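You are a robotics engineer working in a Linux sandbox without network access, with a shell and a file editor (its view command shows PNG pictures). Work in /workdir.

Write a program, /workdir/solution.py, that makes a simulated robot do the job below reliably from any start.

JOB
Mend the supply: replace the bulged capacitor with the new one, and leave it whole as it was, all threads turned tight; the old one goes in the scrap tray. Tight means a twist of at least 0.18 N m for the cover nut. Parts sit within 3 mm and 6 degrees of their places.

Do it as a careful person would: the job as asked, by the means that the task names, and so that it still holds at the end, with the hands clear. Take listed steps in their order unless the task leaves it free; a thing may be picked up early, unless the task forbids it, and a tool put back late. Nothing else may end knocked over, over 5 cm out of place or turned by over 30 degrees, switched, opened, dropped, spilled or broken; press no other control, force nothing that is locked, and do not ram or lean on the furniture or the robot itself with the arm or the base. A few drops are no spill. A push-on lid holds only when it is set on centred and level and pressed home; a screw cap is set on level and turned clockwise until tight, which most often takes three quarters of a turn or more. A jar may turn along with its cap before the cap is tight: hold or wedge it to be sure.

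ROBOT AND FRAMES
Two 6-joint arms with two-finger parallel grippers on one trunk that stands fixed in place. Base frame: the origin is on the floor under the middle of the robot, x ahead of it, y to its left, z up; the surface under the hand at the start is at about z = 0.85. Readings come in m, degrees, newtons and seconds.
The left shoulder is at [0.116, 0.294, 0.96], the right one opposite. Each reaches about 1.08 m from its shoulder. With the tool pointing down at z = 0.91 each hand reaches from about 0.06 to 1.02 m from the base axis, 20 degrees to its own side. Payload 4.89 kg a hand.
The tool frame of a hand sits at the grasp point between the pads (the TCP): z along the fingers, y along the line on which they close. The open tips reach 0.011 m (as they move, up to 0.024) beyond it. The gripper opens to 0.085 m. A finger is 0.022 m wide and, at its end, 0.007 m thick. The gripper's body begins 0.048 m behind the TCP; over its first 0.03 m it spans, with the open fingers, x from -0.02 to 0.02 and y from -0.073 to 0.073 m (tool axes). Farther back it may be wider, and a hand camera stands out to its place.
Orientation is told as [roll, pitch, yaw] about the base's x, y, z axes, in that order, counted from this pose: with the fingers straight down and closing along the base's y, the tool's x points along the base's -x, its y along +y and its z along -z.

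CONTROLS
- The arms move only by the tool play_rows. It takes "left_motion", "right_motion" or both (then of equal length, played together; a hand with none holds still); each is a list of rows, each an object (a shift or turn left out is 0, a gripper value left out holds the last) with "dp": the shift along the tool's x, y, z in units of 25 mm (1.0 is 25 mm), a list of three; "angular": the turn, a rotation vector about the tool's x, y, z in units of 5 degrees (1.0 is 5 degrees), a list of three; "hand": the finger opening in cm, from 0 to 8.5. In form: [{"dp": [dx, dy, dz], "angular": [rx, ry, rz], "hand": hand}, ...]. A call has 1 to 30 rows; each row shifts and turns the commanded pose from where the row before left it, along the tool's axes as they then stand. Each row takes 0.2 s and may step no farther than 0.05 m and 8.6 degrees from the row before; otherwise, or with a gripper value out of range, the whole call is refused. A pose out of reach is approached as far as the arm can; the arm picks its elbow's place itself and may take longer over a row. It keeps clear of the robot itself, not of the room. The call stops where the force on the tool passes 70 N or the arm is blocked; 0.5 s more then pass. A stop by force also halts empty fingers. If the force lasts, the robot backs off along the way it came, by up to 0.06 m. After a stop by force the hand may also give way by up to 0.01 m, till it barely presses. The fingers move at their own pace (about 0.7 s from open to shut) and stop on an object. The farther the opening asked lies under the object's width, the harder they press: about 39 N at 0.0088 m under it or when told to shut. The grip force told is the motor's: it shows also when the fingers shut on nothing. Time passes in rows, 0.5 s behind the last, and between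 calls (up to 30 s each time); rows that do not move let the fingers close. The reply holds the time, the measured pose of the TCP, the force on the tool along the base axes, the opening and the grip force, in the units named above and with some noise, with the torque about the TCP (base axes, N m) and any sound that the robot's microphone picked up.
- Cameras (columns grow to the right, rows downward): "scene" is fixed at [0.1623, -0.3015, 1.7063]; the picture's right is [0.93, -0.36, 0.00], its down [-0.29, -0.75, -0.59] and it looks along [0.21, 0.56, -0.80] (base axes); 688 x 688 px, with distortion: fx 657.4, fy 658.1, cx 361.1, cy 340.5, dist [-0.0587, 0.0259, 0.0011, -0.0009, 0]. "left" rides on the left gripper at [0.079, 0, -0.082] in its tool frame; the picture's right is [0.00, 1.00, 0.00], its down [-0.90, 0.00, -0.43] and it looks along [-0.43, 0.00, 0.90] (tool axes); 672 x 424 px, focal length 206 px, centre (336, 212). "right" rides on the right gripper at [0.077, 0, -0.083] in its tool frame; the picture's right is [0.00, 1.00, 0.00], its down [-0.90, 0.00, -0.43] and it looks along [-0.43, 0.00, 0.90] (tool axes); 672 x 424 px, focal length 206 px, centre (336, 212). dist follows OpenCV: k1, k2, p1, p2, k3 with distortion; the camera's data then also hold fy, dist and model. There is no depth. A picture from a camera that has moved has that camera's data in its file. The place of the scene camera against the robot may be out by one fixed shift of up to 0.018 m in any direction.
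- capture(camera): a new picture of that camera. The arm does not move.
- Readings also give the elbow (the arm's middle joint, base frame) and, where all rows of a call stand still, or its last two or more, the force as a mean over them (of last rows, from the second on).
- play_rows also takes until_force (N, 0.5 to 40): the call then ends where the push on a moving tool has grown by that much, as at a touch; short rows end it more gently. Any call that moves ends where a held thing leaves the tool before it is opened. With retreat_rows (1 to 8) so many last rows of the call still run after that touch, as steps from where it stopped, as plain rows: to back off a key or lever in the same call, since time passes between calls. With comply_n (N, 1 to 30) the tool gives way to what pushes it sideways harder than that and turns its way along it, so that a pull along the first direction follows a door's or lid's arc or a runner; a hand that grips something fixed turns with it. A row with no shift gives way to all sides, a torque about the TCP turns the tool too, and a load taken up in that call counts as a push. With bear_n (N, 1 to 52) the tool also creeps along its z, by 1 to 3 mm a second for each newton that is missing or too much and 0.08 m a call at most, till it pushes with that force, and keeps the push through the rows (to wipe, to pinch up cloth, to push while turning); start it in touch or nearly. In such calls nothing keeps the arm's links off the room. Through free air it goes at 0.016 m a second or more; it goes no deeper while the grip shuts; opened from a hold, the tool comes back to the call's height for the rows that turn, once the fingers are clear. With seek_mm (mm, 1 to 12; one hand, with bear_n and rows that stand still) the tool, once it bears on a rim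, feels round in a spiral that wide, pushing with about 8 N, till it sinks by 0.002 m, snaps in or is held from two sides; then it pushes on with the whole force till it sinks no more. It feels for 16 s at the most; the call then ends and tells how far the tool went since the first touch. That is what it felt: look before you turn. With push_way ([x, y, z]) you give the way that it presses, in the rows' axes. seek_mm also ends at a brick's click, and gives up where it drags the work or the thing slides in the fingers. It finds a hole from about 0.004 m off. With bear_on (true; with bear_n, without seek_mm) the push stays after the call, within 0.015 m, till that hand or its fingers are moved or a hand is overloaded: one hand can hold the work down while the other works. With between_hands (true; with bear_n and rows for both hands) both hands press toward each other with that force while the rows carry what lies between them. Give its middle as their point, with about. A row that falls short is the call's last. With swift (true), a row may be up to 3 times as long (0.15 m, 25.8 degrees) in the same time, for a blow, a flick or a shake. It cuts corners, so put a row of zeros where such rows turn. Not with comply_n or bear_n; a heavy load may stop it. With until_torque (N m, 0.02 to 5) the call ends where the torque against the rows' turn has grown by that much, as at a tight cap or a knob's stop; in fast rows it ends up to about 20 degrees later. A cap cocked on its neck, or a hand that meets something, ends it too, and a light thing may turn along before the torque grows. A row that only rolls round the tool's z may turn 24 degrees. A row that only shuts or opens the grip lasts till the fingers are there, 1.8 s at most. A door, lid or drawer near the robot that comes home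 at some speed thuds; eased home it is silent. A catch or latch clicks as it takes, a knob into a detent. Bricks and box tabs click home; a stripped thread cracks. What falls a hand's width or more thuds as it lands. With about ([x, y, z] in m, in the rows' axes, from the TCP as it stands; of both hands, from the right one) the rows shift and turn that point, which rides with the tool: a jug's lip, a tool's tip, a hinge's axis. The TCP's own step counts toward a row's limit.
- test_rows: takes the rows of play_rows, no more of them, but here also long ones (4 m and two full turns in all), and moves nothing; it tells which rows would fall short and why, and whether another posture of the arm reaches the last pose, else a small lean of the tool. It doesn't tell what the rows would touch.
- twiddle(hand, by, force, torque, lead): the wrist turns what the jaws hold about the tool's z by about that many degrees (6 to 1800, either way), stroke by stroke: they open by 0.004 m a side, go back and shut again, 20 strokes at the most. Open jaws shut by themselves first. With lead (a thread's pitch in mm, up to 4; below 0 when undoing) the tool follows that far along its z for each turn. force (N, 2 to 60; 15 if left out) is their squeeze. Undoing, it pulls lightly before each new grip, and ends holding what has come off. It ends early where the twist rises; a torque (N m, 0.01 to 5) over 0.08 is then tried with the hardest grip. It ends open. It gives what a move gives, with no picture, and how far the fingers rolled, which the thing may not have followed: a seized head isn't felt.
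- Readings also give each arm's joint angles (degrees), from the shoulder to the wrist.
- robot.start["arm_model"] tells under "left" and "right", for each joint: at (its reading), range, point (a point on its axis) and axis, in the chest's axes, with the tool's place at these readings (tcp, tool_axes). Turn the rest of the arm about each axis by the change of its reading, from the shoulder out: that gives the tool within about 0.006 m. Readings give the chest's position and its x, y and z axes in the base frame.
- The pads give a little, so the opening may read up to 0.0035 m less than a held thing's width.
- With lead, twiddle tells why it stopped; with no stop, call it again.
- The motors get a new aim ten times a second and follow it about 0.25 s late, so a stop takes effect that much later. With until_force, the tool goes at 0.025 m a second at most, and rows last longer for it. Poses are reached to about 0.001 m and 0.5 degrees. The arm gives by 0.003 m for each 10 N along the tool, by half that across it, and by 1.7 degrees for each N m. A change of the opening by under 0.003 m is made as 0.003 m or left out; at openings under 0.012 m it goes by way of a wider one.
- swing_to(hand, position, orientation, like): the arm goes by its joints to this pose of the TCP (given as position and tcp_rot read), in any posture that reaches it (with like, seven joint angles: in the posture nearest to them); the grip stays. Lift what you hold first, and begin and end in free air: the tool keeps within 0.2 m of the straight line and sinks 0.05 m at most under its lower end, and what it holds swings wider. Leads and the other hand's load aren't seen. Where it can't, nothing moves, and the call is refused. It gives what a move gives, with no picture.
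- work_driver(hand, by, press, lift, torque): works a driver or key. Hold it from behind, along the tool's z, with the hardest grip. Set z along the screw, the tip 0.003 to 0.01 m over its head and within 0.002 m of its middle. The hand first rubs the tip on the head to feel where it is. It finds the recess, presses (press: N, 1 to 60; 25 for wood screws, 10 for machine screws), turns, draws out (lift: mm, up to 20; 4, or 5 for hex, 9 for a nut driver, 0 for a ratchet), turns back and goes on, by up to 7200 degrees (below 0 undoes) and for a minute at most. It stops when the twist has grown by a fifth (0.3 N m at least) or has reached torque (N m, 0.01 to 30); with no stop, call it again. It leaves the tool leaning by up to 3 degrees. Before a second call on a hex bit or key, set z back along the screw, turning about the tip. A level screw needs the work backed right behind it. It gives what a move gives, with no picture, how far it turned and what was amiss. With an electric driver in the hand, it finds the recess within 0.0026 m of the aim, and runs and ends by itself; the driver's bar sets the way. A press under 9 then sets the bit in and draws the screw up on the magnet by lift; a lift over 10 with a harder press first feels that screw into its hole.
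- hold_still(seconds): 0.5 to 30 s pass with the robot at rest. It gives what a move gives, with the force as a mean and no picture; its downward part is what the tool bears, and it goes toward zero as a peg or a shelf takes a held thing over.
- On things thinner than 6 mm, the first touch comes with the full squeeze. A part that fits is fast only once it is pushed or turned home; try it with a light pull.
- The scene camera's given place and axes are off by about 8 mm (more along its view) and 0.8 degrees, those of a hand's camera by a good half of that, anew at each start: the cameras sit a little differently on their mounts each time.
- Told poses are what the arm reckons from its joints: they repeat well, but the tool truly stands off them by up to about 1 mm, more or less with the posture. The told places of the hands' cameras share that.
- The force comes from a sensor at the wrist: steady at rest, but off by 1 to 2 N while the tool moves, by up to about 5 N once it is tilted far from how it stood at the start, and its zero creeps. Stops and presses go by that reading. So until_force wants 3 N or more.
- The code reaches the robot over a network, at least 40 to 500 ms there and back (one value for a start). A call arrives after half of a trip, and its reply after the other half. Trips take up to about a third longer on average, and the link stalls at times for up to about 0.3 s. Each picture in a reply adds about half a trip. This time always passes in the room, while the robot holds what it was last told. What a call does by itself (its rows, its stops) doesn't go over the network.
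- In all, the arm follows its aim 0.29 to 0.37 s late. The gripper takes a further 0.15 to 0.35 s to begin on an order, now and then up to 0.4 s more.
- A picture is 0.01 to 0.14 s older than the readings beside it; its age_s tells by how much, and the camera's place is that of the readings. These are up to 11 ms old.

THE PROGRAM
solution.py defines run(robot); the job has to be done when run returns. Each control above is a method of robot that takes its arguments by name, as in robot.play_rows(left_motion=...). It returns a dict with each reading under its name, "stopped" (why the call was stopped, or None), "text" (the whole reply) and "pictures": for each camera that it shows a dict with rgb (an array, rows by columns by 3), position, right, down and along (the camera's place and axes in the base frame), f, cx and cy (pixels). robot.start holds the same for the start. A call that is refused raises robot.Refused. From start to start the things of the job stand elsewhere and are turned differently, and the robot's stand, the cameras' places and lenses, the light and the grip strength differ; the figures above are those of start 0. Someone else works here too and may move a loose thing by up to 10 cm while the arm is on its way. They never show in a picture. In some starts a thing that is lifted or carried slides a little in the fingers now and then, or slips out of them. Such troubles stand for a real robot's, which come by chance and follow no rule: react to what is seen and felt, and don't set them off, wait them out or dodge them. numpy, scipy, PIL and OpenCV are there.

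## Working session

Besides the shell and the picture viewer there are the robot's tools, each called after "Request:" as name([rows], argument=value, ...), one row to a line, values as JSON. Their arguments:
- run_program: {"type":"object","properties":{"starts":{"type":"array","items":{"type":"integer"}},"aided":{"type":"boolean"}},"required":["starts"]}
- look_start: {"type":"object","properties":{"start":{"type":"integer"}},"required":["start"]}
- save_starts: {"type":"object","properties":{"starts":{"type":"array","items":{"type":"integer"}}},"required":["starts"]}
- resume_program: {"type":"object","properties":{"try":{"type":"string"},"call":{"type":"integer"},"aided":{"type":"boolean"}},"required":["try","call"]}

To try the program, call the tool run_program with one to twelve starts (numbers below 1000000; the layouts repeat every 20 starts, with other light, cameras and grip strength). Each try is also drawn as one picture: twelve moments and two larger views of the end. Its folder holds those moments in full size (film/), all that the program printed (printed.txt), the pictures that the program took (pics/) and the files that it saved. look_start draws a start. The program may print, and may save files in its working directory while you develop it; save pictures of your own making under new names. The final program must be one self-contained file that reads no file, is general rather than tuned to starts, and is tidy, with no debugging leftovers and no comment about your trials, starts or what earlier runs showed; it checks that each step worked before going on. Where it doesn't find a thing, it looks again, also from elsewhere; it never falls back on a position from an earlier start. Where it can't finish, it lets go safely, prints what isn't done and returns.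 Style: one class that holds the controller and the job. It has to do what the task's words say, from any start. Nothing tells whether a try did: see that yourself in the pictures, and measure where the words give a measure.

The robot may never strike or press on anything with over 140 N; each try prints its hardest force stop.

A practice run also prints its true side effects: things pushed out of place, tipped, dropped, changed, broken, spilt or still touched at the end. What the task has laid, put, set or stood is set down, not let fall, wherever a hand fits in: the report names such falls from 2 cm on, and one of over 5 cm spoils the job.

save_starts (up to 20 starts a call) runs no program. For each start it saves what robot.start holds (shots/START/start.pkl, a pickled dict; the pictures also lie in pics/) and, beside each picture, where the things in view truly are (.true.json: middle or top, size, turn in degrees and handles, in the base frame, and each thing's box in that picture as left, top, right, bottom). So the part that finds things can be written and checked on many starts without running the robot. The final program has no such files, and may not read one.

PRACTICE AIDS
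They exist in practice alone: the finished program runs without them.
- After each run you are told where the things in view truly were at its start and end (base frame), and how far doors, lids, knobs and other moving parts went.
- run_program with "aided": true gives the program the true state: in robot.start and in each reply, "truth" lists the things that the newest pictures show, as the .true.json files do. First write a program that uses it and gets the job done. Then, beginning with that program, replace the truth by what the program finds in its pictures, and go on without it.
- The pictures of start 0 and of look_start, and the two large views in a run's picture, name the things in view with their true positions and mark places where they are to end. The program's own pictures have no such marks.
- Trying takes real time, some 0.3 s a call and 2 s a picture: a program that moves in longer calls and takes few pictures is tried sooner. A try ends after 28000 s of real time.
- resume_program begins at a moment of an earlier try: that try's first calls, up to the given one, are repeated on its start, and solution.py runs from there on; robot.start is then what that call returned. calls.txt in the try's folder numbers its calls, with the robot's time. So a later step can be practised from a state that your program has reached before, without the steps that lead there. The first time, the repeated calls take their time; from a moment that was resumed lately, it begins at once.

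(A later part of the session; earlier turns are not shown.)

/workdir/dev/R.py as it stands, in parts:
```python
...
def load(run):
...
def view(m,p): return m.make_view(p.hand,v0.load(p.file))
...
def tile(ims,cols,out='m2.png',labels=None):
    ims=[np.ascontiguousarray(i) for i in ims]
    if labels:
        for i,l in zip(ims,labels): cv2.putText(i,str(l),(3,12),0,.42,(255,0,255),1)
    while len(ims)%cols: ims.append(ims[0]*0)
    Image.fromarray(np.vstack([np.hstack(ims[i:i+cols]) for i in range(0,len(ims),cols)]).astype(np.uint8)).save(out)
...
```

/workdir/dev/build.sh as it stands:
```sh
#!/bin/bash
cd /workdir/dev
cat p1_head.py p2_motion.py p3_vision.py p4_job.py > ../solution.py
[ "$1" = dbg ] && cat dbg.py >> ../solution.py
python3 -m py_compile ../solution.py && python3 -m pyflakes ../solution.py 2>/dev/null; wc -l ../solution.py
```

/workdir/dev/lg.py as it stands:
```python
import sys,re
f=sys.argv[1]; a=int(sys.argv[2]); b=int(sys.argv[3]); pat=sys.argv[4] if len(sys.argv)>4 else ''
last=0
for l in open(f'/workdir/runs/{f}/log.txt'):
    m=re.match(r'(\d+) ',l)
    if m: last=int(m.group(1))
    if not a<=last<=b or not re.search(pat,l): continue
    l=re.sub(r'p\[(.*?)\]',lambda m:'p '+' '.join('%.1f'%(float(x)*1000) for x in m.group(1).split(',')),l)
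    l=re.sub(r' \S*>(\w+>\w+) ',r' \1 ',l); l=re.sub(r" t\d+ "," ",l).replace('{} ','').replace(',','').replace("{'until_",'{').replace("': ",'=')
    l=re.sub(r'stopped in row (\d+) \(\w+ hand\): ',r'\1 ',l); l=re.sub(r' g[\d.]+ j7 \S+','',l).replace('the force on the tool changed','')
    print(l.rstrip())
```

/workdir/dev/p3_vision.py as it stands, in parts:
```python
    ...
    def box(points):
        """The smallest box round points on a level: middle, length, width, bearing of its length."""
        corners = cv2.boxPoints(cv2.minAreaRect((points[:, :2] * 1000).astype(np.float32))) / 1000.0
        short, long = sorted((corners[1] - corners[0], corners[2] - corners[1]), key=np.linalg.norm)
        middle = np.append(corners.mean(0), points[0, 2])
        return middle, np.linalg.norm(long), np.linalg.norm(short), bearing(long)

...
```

```bash
cd /workdir; echo == 8; python3 dev/lg.py 018_start8 178 217 'NOTE|lower|fit_in_new>feel|put_on_cover>|grip_cover>|grasp|hand_over>feel'; echo == 12; python3 dev/lg.py 018_start12 160 266 'NOTE|lower|fit_in_new>feel|roll_aside>m|grasp'; echo == 16;  python3 dev/lg.py 018_start16 160 266 'NOTE|grasp';  echo == 1;  python3 dev/lg.py 018_start1 160 266 'NOTE|roll_aside>m|lower'
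```

```text
== 8
180 l hand_over>feel {force=4.0} p 466.5 -191.8 948.5 r[-45.0 0.0 0.0] F[1.5 0.0 1.5] M[0.15 0.2 -0.12] w0.0504
182 l grasp>fingers p 466.5 -191.6 948.6 r[-45.0 0.0 0.0] F[1.4 0.3 1.3] M[0.08 0.21 -0.12] w0.0248
NOTE held [ 0.36 -0.07 -0.8  -0.03  0.34  1.  ]
NOTE held [ 0.62 -0.09 -0.41 -0.04  0.36  1.  ]
194 l lower>feel {force=4.0} p 467.5 10.2 926.7 r[-0.3 0.2 -0.7] F[0.1 -0.7 0.3] M[0.03 -0.01 0.07] w0.0248 STOP 20
195 l fit_in_new>feel {force=10} p 467.6 10.3 925.8 r[-0.3 0.2 -0.7] F[-0.3 -0.5 0.8] M[-0.02 -0.08 0.08] w0.0248 STOP 7
196 l fit_in_new>feel {force=20} p 467.7 10.1 923.8 r[-0.3 0.2 -0.7] F[1.3 -1.0 0.2] M[-0.08 0.04 0.07] w0.0248 STOP 13
197 l fit_in_new>feel {force=30} p 467.7 10.1 920.4 r[-0.3 0.0 -0.7] F[0.6 -0.8 0.2] M[-0.05 -0.05 0.06] w0.0248 STOP 19  snap
NOTE STEP put on the cover
205 r travel>move p 652.2 -437.3 1016.8 r[0.1 -0.1 0.2] F[0.4 -0.3 0.0] M[0.05 0.07 0.0] w0.068
206 PIC right put_on_cover>look_down_on>look
207 r travel>move p 574.3 -438.2 984.7 r[0.4 0.1 -89.9] F[0.8 -0.1 0.1] M[0.03 0.13 0.0] w0.068
208 r travel>move p 574.6 -437.6 909.8 r[0.2 0.1 -89.7] F[0.6 -0.2 0.5] M[0.03 0.09 0.01] w0.068
209 r grip_cover>feel {force=4.0} p 574.8 -437.6 874.9 r[0.2 0.1 -89.7] F[0.5 -0.3 0.1] M[0.04 0.09 0.0] w0.068
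210 PIC right put_on_cover>grip_cover>look
211 r grasp>fingers p 574.8 -437.6 875.1 r[0.2 0.1 -89.7] F[0.3 -0.6 0.3] M[0.01 0.06 -0.01] w0.044
212 r rise>move p 574.5 -437.8 969.6 r[0.2 0.1 -89.7] F[0.5 -0.3 -1.8] M[0.05 0.09 -0.01] w0.044
213 r travel>move p 466.4 10.2 969.9 r[0.2 0.1 -89.7] F[-0.1 -0.5 -1.3] M[0.08 -0.01 0.0] w0.044
214 r travel>move p 466.6 9.9 941.8 r[0.3 0.1 -89.7] F[0.6 0.0 -0.7] M[0.01 0.1 0.0] w0.044
215 PIC right put_on_cover>look
216 r lower>feel {force=4.0} p 464.5 9.1 935.6 r[0.2 0.1 -89.7] F[0.8 -0.7 -0.5] M[0.1 0.12 -0.03] w0.044
217 r lower>feel {force=4.0} p 465.3 9.3 931.0 r[0.2 0.1 -89.8] F[1.1 0.7 -1.2] M[-0.02 0.08 -0.09] w0.044 STOP 7
== 12
NOTE gaps [0.0025 0.0325] blue [-0.1076  0.1153] [ 0.5134 -0.0491  0.8628] 93.6914
172 r lower>feel {force=4.0} p 506.5 -50.3 912.7 r[-0.1 0.0 3.6] F[-0.2 -1.2 -0.1] M[0.21 -0.01 0.0] w0.0
173 r lower>feel {force=4.0} p 507.2 -50.3 898.3 r[-0.1 0.0 3.6] F[-0.1 -0.3 0.1] M[0.09 -0.01 0.02] w0.0 STOP 19 the force on the tool change
174 r roll_aside>move p 507.4 -50.3 898.2 r[-0.1 -0.1 3.6] F[0.0 -0.5 2.0] M[0.08 -0.02 0.02] w0.0
175 r roll_aside>move p 533.2 -48.6 898.3 r[0.0 0.0 3.7] F[-0.8 -0.5 3.4] M[0.06 -0.01 0.02] w0.0
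176 r roll_aside>move p 532.9 -48.7 907.1 r[-0.1 0.0 3.6] F[-1.0 -0.8 -0.6] M[0.14 -0.16 -0.01] w0.0
NOTE gaps [0.0185 0.0325] blue [-0.1229  0.129 ] [ 0.5261 -0.0484  0.8628] 93.9452
NOTE blocked 0.0029
NOTE gaps [0.0175 0.0325] blue [-0.1209  0.1203] [ 0.526  -0.0481  0.8628] 93.6915
213 r grasp>fingers p 528.0 -35.6 878.2 r[0.3 0.0 -86.2] F[-0.3 -0.9 3.0] M[0.16 0.03 0.03] w0.0248
222 l grasp>fingers p 415.9 -241.8 946.4 r[-45.0 -0.1 0.0] F[0.9 -0.1 2.1] M[-0.16 0.05 0.0] w0.0248
NOTE held [ -0.27  -0.38  -0.24   0.     0.45 -61.  ]
NOTE held [  0.44  -0.37   0.88  -0.03   0.43 -59.  ]
234 l lower>feel {force=4.0} p 416.5 -40.8 939.9 r[0.2 0.4 59.1] F[0.3 0.0 0.1] M[-0.01 0.02 0.02] w0.0248
235 l lower>feel {force=4.0} p 416.6 -40.9 925.4 r[0.1 0.4 59.1] F[0.9 -0.5 0.8] M[0.13 0.08 0.01] w0.0248 STOP 19
236 l fit_in_new>feel {force=10} p 416.6 -40.9 925.4 r[0.1 0.4 59.1] F[0.8 -0.8 0.8] M[0.1 0.04 0.0] w0.0248 STOP 7
237 l fit_in_new>feel {force=20} p 416.6 -40.9 925.4 r[0.2 0.4 59.1] F[0.9 -0.7 0.7] M[0.1 0.05 0.0] w0.0248 STOP 11
238 l fit_in_new>feel {force=30} p 416.0 -40.9 919.2 r[0.0 0.4 59.1] F[1.0 -0.3 0.8] M[0.01 0.06 -0.02] w0.0248 STOP 21  snap
NOTE STEP put on the cover
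252 r grasp>fingers p 445.8 -418.4 876.1 r[0.2 0.0 -90.0] F[-0.8 -0.1 0.8] M[0.2 -0.07 0.08] w0.0439
257 r lower>feel {force=4.0} p 416.4 -40.7 936.3 r[0.6 -0.8 -90.5] F[-0.2 0.0 -1.2] M[0.02 0.0 0.02] w0.0439
258 r lower>feel {force=4.0} p 416.1 -40.4 922.2 r[0.6 -0.4 -90.4] F[-0.1 0.2 0.4] M[0.09 -0.04 -0.01] w0.0439 STOP 18 the force on the tool change
NOTE STEP put on the first nut
== 16
NOTE gaps [0.0325 0.0175] blue [ 0.2607 -0.0855] [ 0.3956 -0.167   0.8621] 51.3402
173 r grasp>fingers p 400.5 -155.6 875.7 r[0.1 0.0 -128.5] F[0.0 -0.2 0.6] M[0.0 -0.02 0.01] w0.0244
182 l grasp>fingers p 367.3 -193.8 946.9 r[-45.0 0.2 0.0] F[2.2 0.5 1.8] M[0.07 0.27 -0.33] w0.0244
NOTE held [ 0.87 -0.49 -0.17 -0.02  0.55 77.  ]
== 1
NOTE gaps [0.0325 0.0025] blue [-0.0726  0.289 ] [ 0.3305 -0.1177  0.8624] 220.9144
172 r lower>feel {force=4.0} p 327.1 -112.6 911.4 r[-0.1 -0.1 -49.2] F[-0.2 0.2 0.3] M[-0.01 -0.05 0.01] w0.0
173 r lower>feel {force=4.0} p 327.4 -112.4 898.4 r[-0.1 -0.1 -49.2] F[-0.1 0.2 0.6] M[-0.02 -0.01 0.0] w0.0 STOP 16 the force on the tool change
174 r roll_aside>move p 327.4 -112.4 898.4 r[-0.1 -0.1 -49.2] F[-0.4 -0.3 3.0] M[-0.03 0.01 0.0] w0.0
175 r roll_aside>move p 344.3 -132.4 898.5 r[-0.1 0.0 -49.2] F[-1.2 0.0 3.7] M[-0.02 0.02 0.01] w0.0
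176 r roll_aside>move p 344.0 -132.5 908.0 r[-0.1 -0.1 -49.2] F[-0.4 0.6 -0.3] M[-0.07 -0.05 -0.01] w0.0
NOTE gaps [0.0325 0.0025] blue [-0.0614  0.2456] [ 0.3393 -0.1278  0.8624] 220.8151
194 r lower>feel {force=4.0} p 335.3 -123.2 912.8 r[0.0 -0.1 -49.4] F[0.3 0.2 0.0] M[-0.03 0.04 0.01] w0.0
195 r lower>feel {force=4.0} p 335.3 -123.2 898.3 r[0.0 -0.1 -49.4] F[0.4 0.5 0.2] M[-0.05 0.04 0.01] w0.0 STOP 19 the force on the tool change
196 r roll_aside>move p 335.3 -123.2 898.3 r[0.0 -0.1 -49.4] F[-0.3 0.0 2.6] M[-0.03 0.04 0.01] w0.0
197 r roll_aside>move p 352.4 -143.0 898.6 r[0.1 -0.1 -49.4] F[1.2 2.0 2.8] M[-0.08 -0.05 -0.02] w0.0
198 r roll_aside>move p 352.3 -143.0 907.4 r[0.0 -0.1 -49.4] F[-0.1 0.2 -0.3] M[-0.02 -0.01 0.0] w0.0
```

```bash
cd /workdir/dev; cat > t5.py <<'EOF'
from R import *
ims=[];lab=[]
def add(run,ns,box=(136,0,536,340)):
    m,P=load(run)
    for n in ns:
        p=[p for p in P if p.n<=n][-1]; v=view(m,p); ims.append(v.rgb[box[1]:box[3],box[0]:box[2]]); lab.append(f'{run} {p.n} {p.where}')
add('018_start8',[210,215]); add('018_start12',[266]); add('018_start16',[191,193]); add('018_start1',[186,201]); add('018_start16',[162])
tile(ims,4,labels=lab)
EOF
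python3 t5.py; python3 lg.py 018_start12 186 213 'feel|NOTE'
```

```text
NOTE gaps [0.0185 0.0325] blue [-0.1229  0.129 ] [ 0.5261 -0.0484  0.8628] 93.9452
194 r pick_new>feel {force=4.0} p 527.3 -36.4 880.0 r[0.1 0.1 -85.9] F[-1.3 -0.5 1.0] M[0.12 -0.17 0.0] w0.04 STOP 20 the force on the tool change
NOTE blocked 0.0029
NOTE gaps [0.0175 0.0325] blue [-0.1209  0.1203] [ 0.526  -0.0481  0.8628] 93.6915
212 r pick_new>feel {force=4.0} p 528.1 -35.6 878.6 r[0.3 0.0 -86.2] F[0.3 -1.5 3.2] M[0.2 0.05 0.01] w0.0403
```

View /workdir/dev/m2.png

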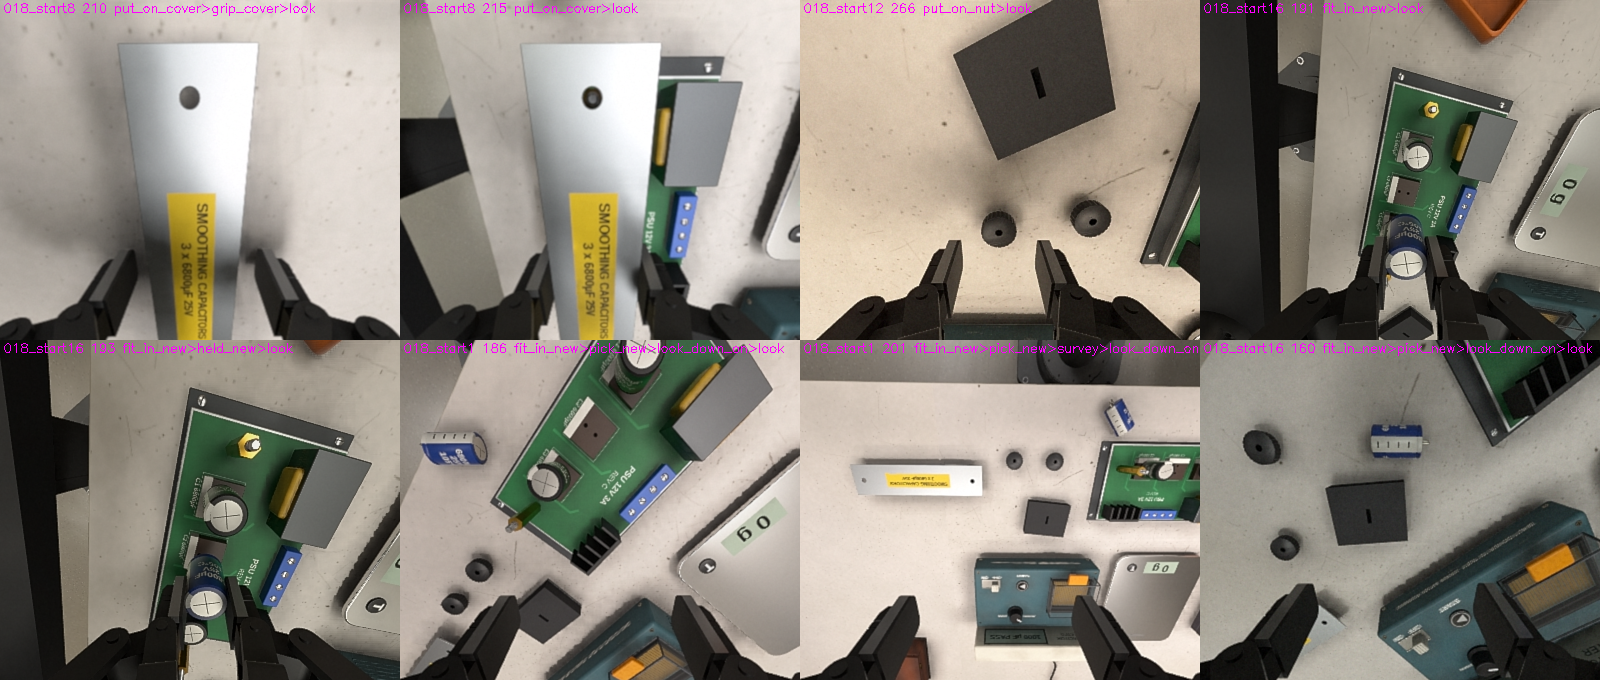

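```bash
cd /workdir && ls dev runs | head -80 && cat build.sh && cat dev/p1_head.py dev/p2_motion.py
```

```text
dev:
R.py
build.sh
c1.py
dbg.py
ed.py
lg.py
lib0.py
m.png
m2.png
mont.py
o1.py
o2.py
p1_head.py
p2_motion.py
p3_vision.py
p4_job.py
r0.png
r1.png
sc0.png
sc1.png
sc2.png
sc3.png
summ.py
t1.py
t2.py
t3.py
t4.py
t5.py
v0.py

runs:
002_start8
003_start8
004_start8
005_start8
006_start8
007_start8
008_start8
009_start8
010_start8
011_start8
012_start8
013_start8
014_start11
014_start12
014_start15
014_start3
014_start6
014_start8
015_start12
015_start8
016_start8
017_start8
018_start1
018_start12
018_start16
018_start8cat: build.sh: No such file or directory
```

```bash
cd /workdir && cat dev/p3_vision.py
```

```text
    # Seeing

    @staticmethod
    def told_pose(picture):
        pose = frame(picture["position"])
        axes = np.array([picture["right"], picture["down"], picture["along"]], float).T
        pose[:3, :3] = Rotation.from_matrix(axes).as_matrix()
        return pose

    def make_view(self, hand, picture):
        rgb = np.ascontiguousarray(picture["rgb"][..., :3], dtype=np.uint8)
        red, green, blue = rgb.astype(np.float32).transpose(2, 0, 1)
        told = self.told_pose(picture)
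        return SimpleNamespace(
            rgb=rgb, told=told, pose=told @ self.mount[hand], tool=told @ np.linalg.inv(self.camera[hand]),
            f=picture["f"], centre=np.array([picture["cx"], picture["cy"]]) - 0.5,
            red=red, grey=(red + green + blue) / 3, blue=blue - green, yellow=(red + green) / 2 - blue)

    def look(self, hand):
        return self.make_view(hand, self.robot.capture(camera=hand)["pictures"][hand])

    def look_down_on(self, hand, point, distance, yaw=0.0, opening=None):
        """Take a picture with the camera straight above a point."""
        goal = tool_pose((0, 0, 0), yaw)
        goal[:3, 3] = point + distance * UP - apply(goal, self.camera[hand][:3, 3])
        self.travel(hand, goal, opening)
        return self.look(hand)

    @staticmethod
    def plan(view, origin, half, pitch):
        """A view as a map of the plane of a frame: its colours, what of it is seen, its points."""
        x, y = (np.arange(-size, size + pitch / 2, pitch) for size in np.broadcast_to(half, 2))
        points = apply(origin, np.stack(np.broadcast_arrays(x[:, None], y[None, :], 0.0), -1))
        u, v = project(view, points).astype(np.float32).transpose(2, 0, 1)
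        rows, columns = view.grey.shape
        seen = (u >= 0) & (u <= columns - 1) & (v >= 0) & (v <= view.centre[1] + 0.12 * view.f)
        return cv2.remap(view.rgb, u, v, cv2.INTER_LINEAR).astype(np.float32), seen, points

    @staticmethod
    def patches(view, hues, saturation, least):
        """The convex outlines of the patches of one colour."""
        hsv = cv2.cvtColor(view.rgb, cv2.COLOR_RGB2HSV)
        mask = cv2.inRange(hsv, (hues[0], saturation, 45), (hues[1], 255, 255))
        mask = cv2.morphologyEx(mask, cv2.MORPH_CLOSE, np.ones((3, 3), np.uint8))
        contours, _ = cv2.findContours(mask, cv2.RETR_EXTERNAL, cv2.CHAIN_APPROX_NONE)
        return [cv2.convexHull(c)[:, 0].astype(float) for c in contours if cv2.contourArea(c) >= least]

    @staticmethod
    def box(points):
        """The smallest box round points on a level: middle, length, width, bearing of its length."""
        corners = cv2.boxPoints(cv2.minAreaRect((points[:, :2] * 1000).astype(np.float32))) / 1000.0
        short, long = sorted((corners[1] - corners[0], corners[2] - corners[1]), key=np.linalg.norm)
        middle = np.append(corners.mean(0), points[0, 2])
        return middle, np.linalg.norm(long), np.linalg.norm(short), bearing(long)

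    def see_label(self, view, height):
        """The cover's label at about this height: its level frame and its corners in the picture."""
        for hull in sorted(self.patches(view, (18, 36), 110, 80), key=len, reverse=True):
            _, length, width, _ = self.box(on_plane(view, hull, height))
            if not (0.7 < length / LABEL[1] < 1.35 and 3.6 < length / width < 6.5) or len(hull) < 4:
                continue
            corners = cv2.approxPolyN(hull.astype(np.float32)[:, None], 4).ravel()
            corners, (hits,) = fit_outlines(
                [(view.yellow, lambda x: x.reshape(4, 2))], corners, np.full(8, 20.0), (3, 2, 2))
            corners = corners.reshape(4, 2)
            points = on_plane(view, corners, height)
            middle, length, width, along = self.box(points)
            if hits < 0.85 or not 4.0 < length / width < 5.8:
                continue
            # The upper line of the lettering is the longer one.
            ends = [[0.004, y, 0] for y in np.r_[-0.042:-0.029:0.001, 0.030:0.043:0.001]]
            pose = min((frame(middle, (along + turn) * UP) for turn in (90, -90)),
                       key=lambda option: sample(view.grey, project(view, apply(option, ends))).mean())
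            model = apply(pose, rectangle(LABEL))
            order = np.linalg.norm(model[:, None] - points[None], axis=2).argmin(1)
            return SimpleNamespace(pose=pose, corners=corners[order])
        return None

    @staticmethod
    def fit_label(view, label, guess, spread):
        """The label's pose, as near to a guess as its corners allow."""
        def moved(x):
            return guess @ frame(x[:3] * spread[:3], x[3:] * spread[3:])

        def misses(x):
            return np.r_[(project(view, apply(moved(x), rectangle(LABEL))) - label.corners).ravel() / 0.2, x]

        spread = np.array(spread, float)
        return moved(least_squares(misses, np.zeros(6)).x)

    @staticmethod
    def fit_part(view, shapes, guess, spread, reaches=(4, 3, 2, 2)):
        """The pose of a part, given as pairs of an image and points in its frame, and how well it fits."""
        def moved(x):
            return guess @ frame(x[:3], x[3:])

        parts = [(image, lambda x, points=points: project(view, apply(moved(x), points)))
                 for image, points in shapes]
        x, hits = fit_outlines(parts, np.zeros(6), spread, reaches)
        return moved(x), hits

    @staticmethod
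    def centre_on(view, image, guess, inner, outer, reach):
        """Shift a frame in its plane to where the image is brightest on inner and darkest on outer points."""
        steps = np.arange(-reach, reach + 1e-6, 0.0007)
        shifts = np.stack(np.broadcast_arrays(steps[:, None], steps[None, :], 0.0), -1).reshape(-1, 1, 3)
        inside, outside = (sample(image, project(view, apply(guess, shifts + points))) for points in (inner, outer))
        score = np.percentile(inside, 25, axis=1) - np.percentile(outside, 75, axis=1)
        return guess @ frame(shifts[score.argmax(), 0]), float(score.max())

    def fit_nut(self, view, guess, spread, reach):
        """The frame of a nut's top face near a guess, or None."""
        ring = np.r_[circle(0.0045, count=16), circle(0.007, count=16)]
        bore = np.r_[circle(0.0012, count=8), [[0, 0, 0]]]
        dark = np.minimum(view.grey, 110)
        guess, contrast = self.centre_on(view, np.minimum(dark, 45) * (dark < 110), guess, ring, bore, reach)
        body = np.r_[circle(NUT_RADIUS - 0.0003, -0.001), circle(NUT_RADIUS - 0.0003, 0.001 - NUT_HEIGHT)]
        pose, hits = self.fit_part(view, [(-dark, body), (-dark, circle(NUT_BORE))], guess, spread, (3, 2, 2))
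        return pose if contrast > 3 and hits[0] > 0.3 else None

    def see_nuts(self, view, around, half):
        """The frames of the nuts that stand on the level of a point, the nearest first."""
        colours, seen, points = self.plan(view, frame(around + NUT_HEIGHT / 2 * UP), half, 0.001)
        dark = ((colours.max(2) < 0.45 * np.percentile(colours.max(2)[seen], 75)) & seen).astype(np.uint8)
        dark = cv2.morphologyEx(dark, cv2.MORPH_CLOSE, cv2.getStructuringElement(cv2.MORPH_ELLIPSE, (7, 7)))
        depth = cv2.distanceTransform(dark, cv2.DIST_L2, 5)
        peaks = (depth >= cv2.dilate(depth, np.ones((25, 25), np.uint8))) & (depth > 10) & (depth < 17)
        _, _, _, middles = cv2.connectedComponentsWithStats(cv2.dilate(peaks.astype(np.uint8), np.ones((9, 9))))
        nuts = []
        for column, row in middles[1:]:
            guess = frame(points[int(row), int(column)] + NUT_HEIGHT / 2 * UP)
            body = np.r_[circle(NUT_RADIUS - 0.0003, -0.001), circle(NUT_RADIUS - 0.0003, 0.001 - NUT_HEIGHT)]
            pose, (hits,) = self.fit_part(
                view, [(-np.minimum(view.grey, 130), body)], guess, [0.004, 0.004, 1e-5, 0.01, 0.01, 0.01])
            if hits > 0.6:
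                nuts.append(pose)
        return sorted(nuts, key=lambda pose: np.linalg.norm(pose[:2, 3] - around[:2]))

    def fit_new(self, view, guess, spread, reach):
        """The frame of the new capacitor's top, with x toward its stripe, near a guess, or None."""
        blue = np.clip(view.blue / (view.grey + 20) * 100, -5, 40)
        disc = np.r_[circle(0.004, count=12), circle(0.007, count=24)]
        guess, contrast = self.centre_on(view, -blue, guess, disc, circle(0.0108, count=36), reach)
        shapes = [(view.red, circle(DISC_RADIUS)), (view.blue - 0.4 * view.red, self.can_points())]
        pose, hits = self.fit_part(view, shapes, guess, spread, (3, 2, 2))
        if contrast < 8 or hits[0] < 0.5:
            return None
        rim = sample(view.blue, project(view, apply(pose, circle(0.0105, 0, 360))))
        window = np.convolve(np.tile(rim, 3), np.hanning(61), "same")[360:720]
        return pose @ frame(turn=float(window.argmin()) * UP)

    @staticmethod
    def can_points():
        return np.r_[circle(CAN_RADIUS, -0.001), circle(CAN_RADIUS, 0.0005 - CAN_LENGTH)]

    def see_lying(self, view, around, half):
        """Blue things of a capacitor's size on the table, the nearest first: middle and bearing of each."""
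        level = np.append(around[:2], self.table + CAN_RADIUS + 0.003)
        colours, seen, points = self.plan(view, frame(level), half, 0.001)
        blue = (colours[..., 2] - colours[..., :2].max(2)) / (colours.mean(2) + 20) > 0.25
        local = apply(np.linalg.inv(self.supply["right"]), points)
        terminals = (np.abs(local[..., 0] - 0.04) < 0.043) & (np.abs(local[..., 1]) < 0.05)
        mask = (blue & seen & ~terminals).astype(np.uint8)
        joined = cv2.morphologyEx(mask, cv2.MORPH_CLOSE, cv2.getStructuringElement(cv2.MORPH_ELLIPSE, (17, 17)))
        count, names = cv2.connectedComponents(joined)
        found = []
        for name in range(1, count):
            blob = (names == name) & (mask > 0)
            if blob.sum() > 150:
                middle, length, width, along = self.box(points[blob])
                if 0.03 < length < 0.065 and 0.012 < width < 0.04:
                    found.append((middle - 0.003 * UP, along))
        return sorted(found, key=lambda thing: np.linalg.norm(thing[0][:2] - around[:2]))

    def see_tray(self, view):
        """The frame of the scrap tray's floor, with x along it, or None."""
        for hull in sorted(self.patches(view, (5, 19), 150, 300), key=len, reverse=True):
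            middle, length, width, along = self.box(on_plane(view, hull, self.table + TRAY[2]))
            if 0.85 < length / TRAY[0] < 1.25 and 0.85 < width / TRAY[1] < 1.3:
                return frame(np.append(middle[:2], self.table + 0.004), along * UP)
        return None

    def bare_table(self, view, origin, half, pitch, darkest):
        """A map of where nothing stands on the table, and its points."""
        colours, seen, points = self.plan(view, origin, half, pitch)
        colours = cv2.medianBlur(colours, 3)
        light = colours.mean(2)
        table = np.median(colours[seen & (light >= np.percentile(light[seen], 55))], axis=0)
        tint = np.abs(colours / (light[..., None] + 1) - table / (table.mean() + 1)).max(2)
        return seen & (light > darkest * table.mean()) & (tint < 0.12), light / table.mean(), points

    def free_spot(self, view, half, taken):
        """The nearest place beside the supply with so much bare table round it."""
        supply, pitch = self.supply["right"], 0.002
        origin = supply @ frame((0.02, -0.3, -COVER_HEIGHT))
        bare, light, points = self.bare_table(view, origin, (0.22, 0.42), pitch, 0.6)
        steps = cv2.morphologyEx(cv2.medianBlur(light, 5), cv2.MORPH_GRADIENT, np.ones((3, 3), np.uint8))
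        _, names, sizes, _ = cv2.connectedComponentsWithStats((bare & (steps < 0.12)).astype(np.uint8), connectivity=4)
        free = (names == 1 + sizes[1:, cv2.CC_STAT_AREA].argmax()).astype(np.uint8)
        free = cv2.morphologyEx(free, cv2.MORPH_CLOSE, np.ones((5, 5), np.uint8))
        for middle, size in taken:
            free[(np.abs((points - middle) @ supply[:3, :2]) < size).all(2)] = 0
        kernel = np.ones([int(2 * size / pitch) | 1 for size in half], np.uint8)
        options = points[cv2.erode(free, kernel, borderValue=0) > 0]
        if not len(options):
            raise RuntimeError("there is no free place on the table")
        return options[np.linalg.norm(options - origin[:3, 3] - 0.12 * supply[:3, 1], axis=1).argmin()]
```

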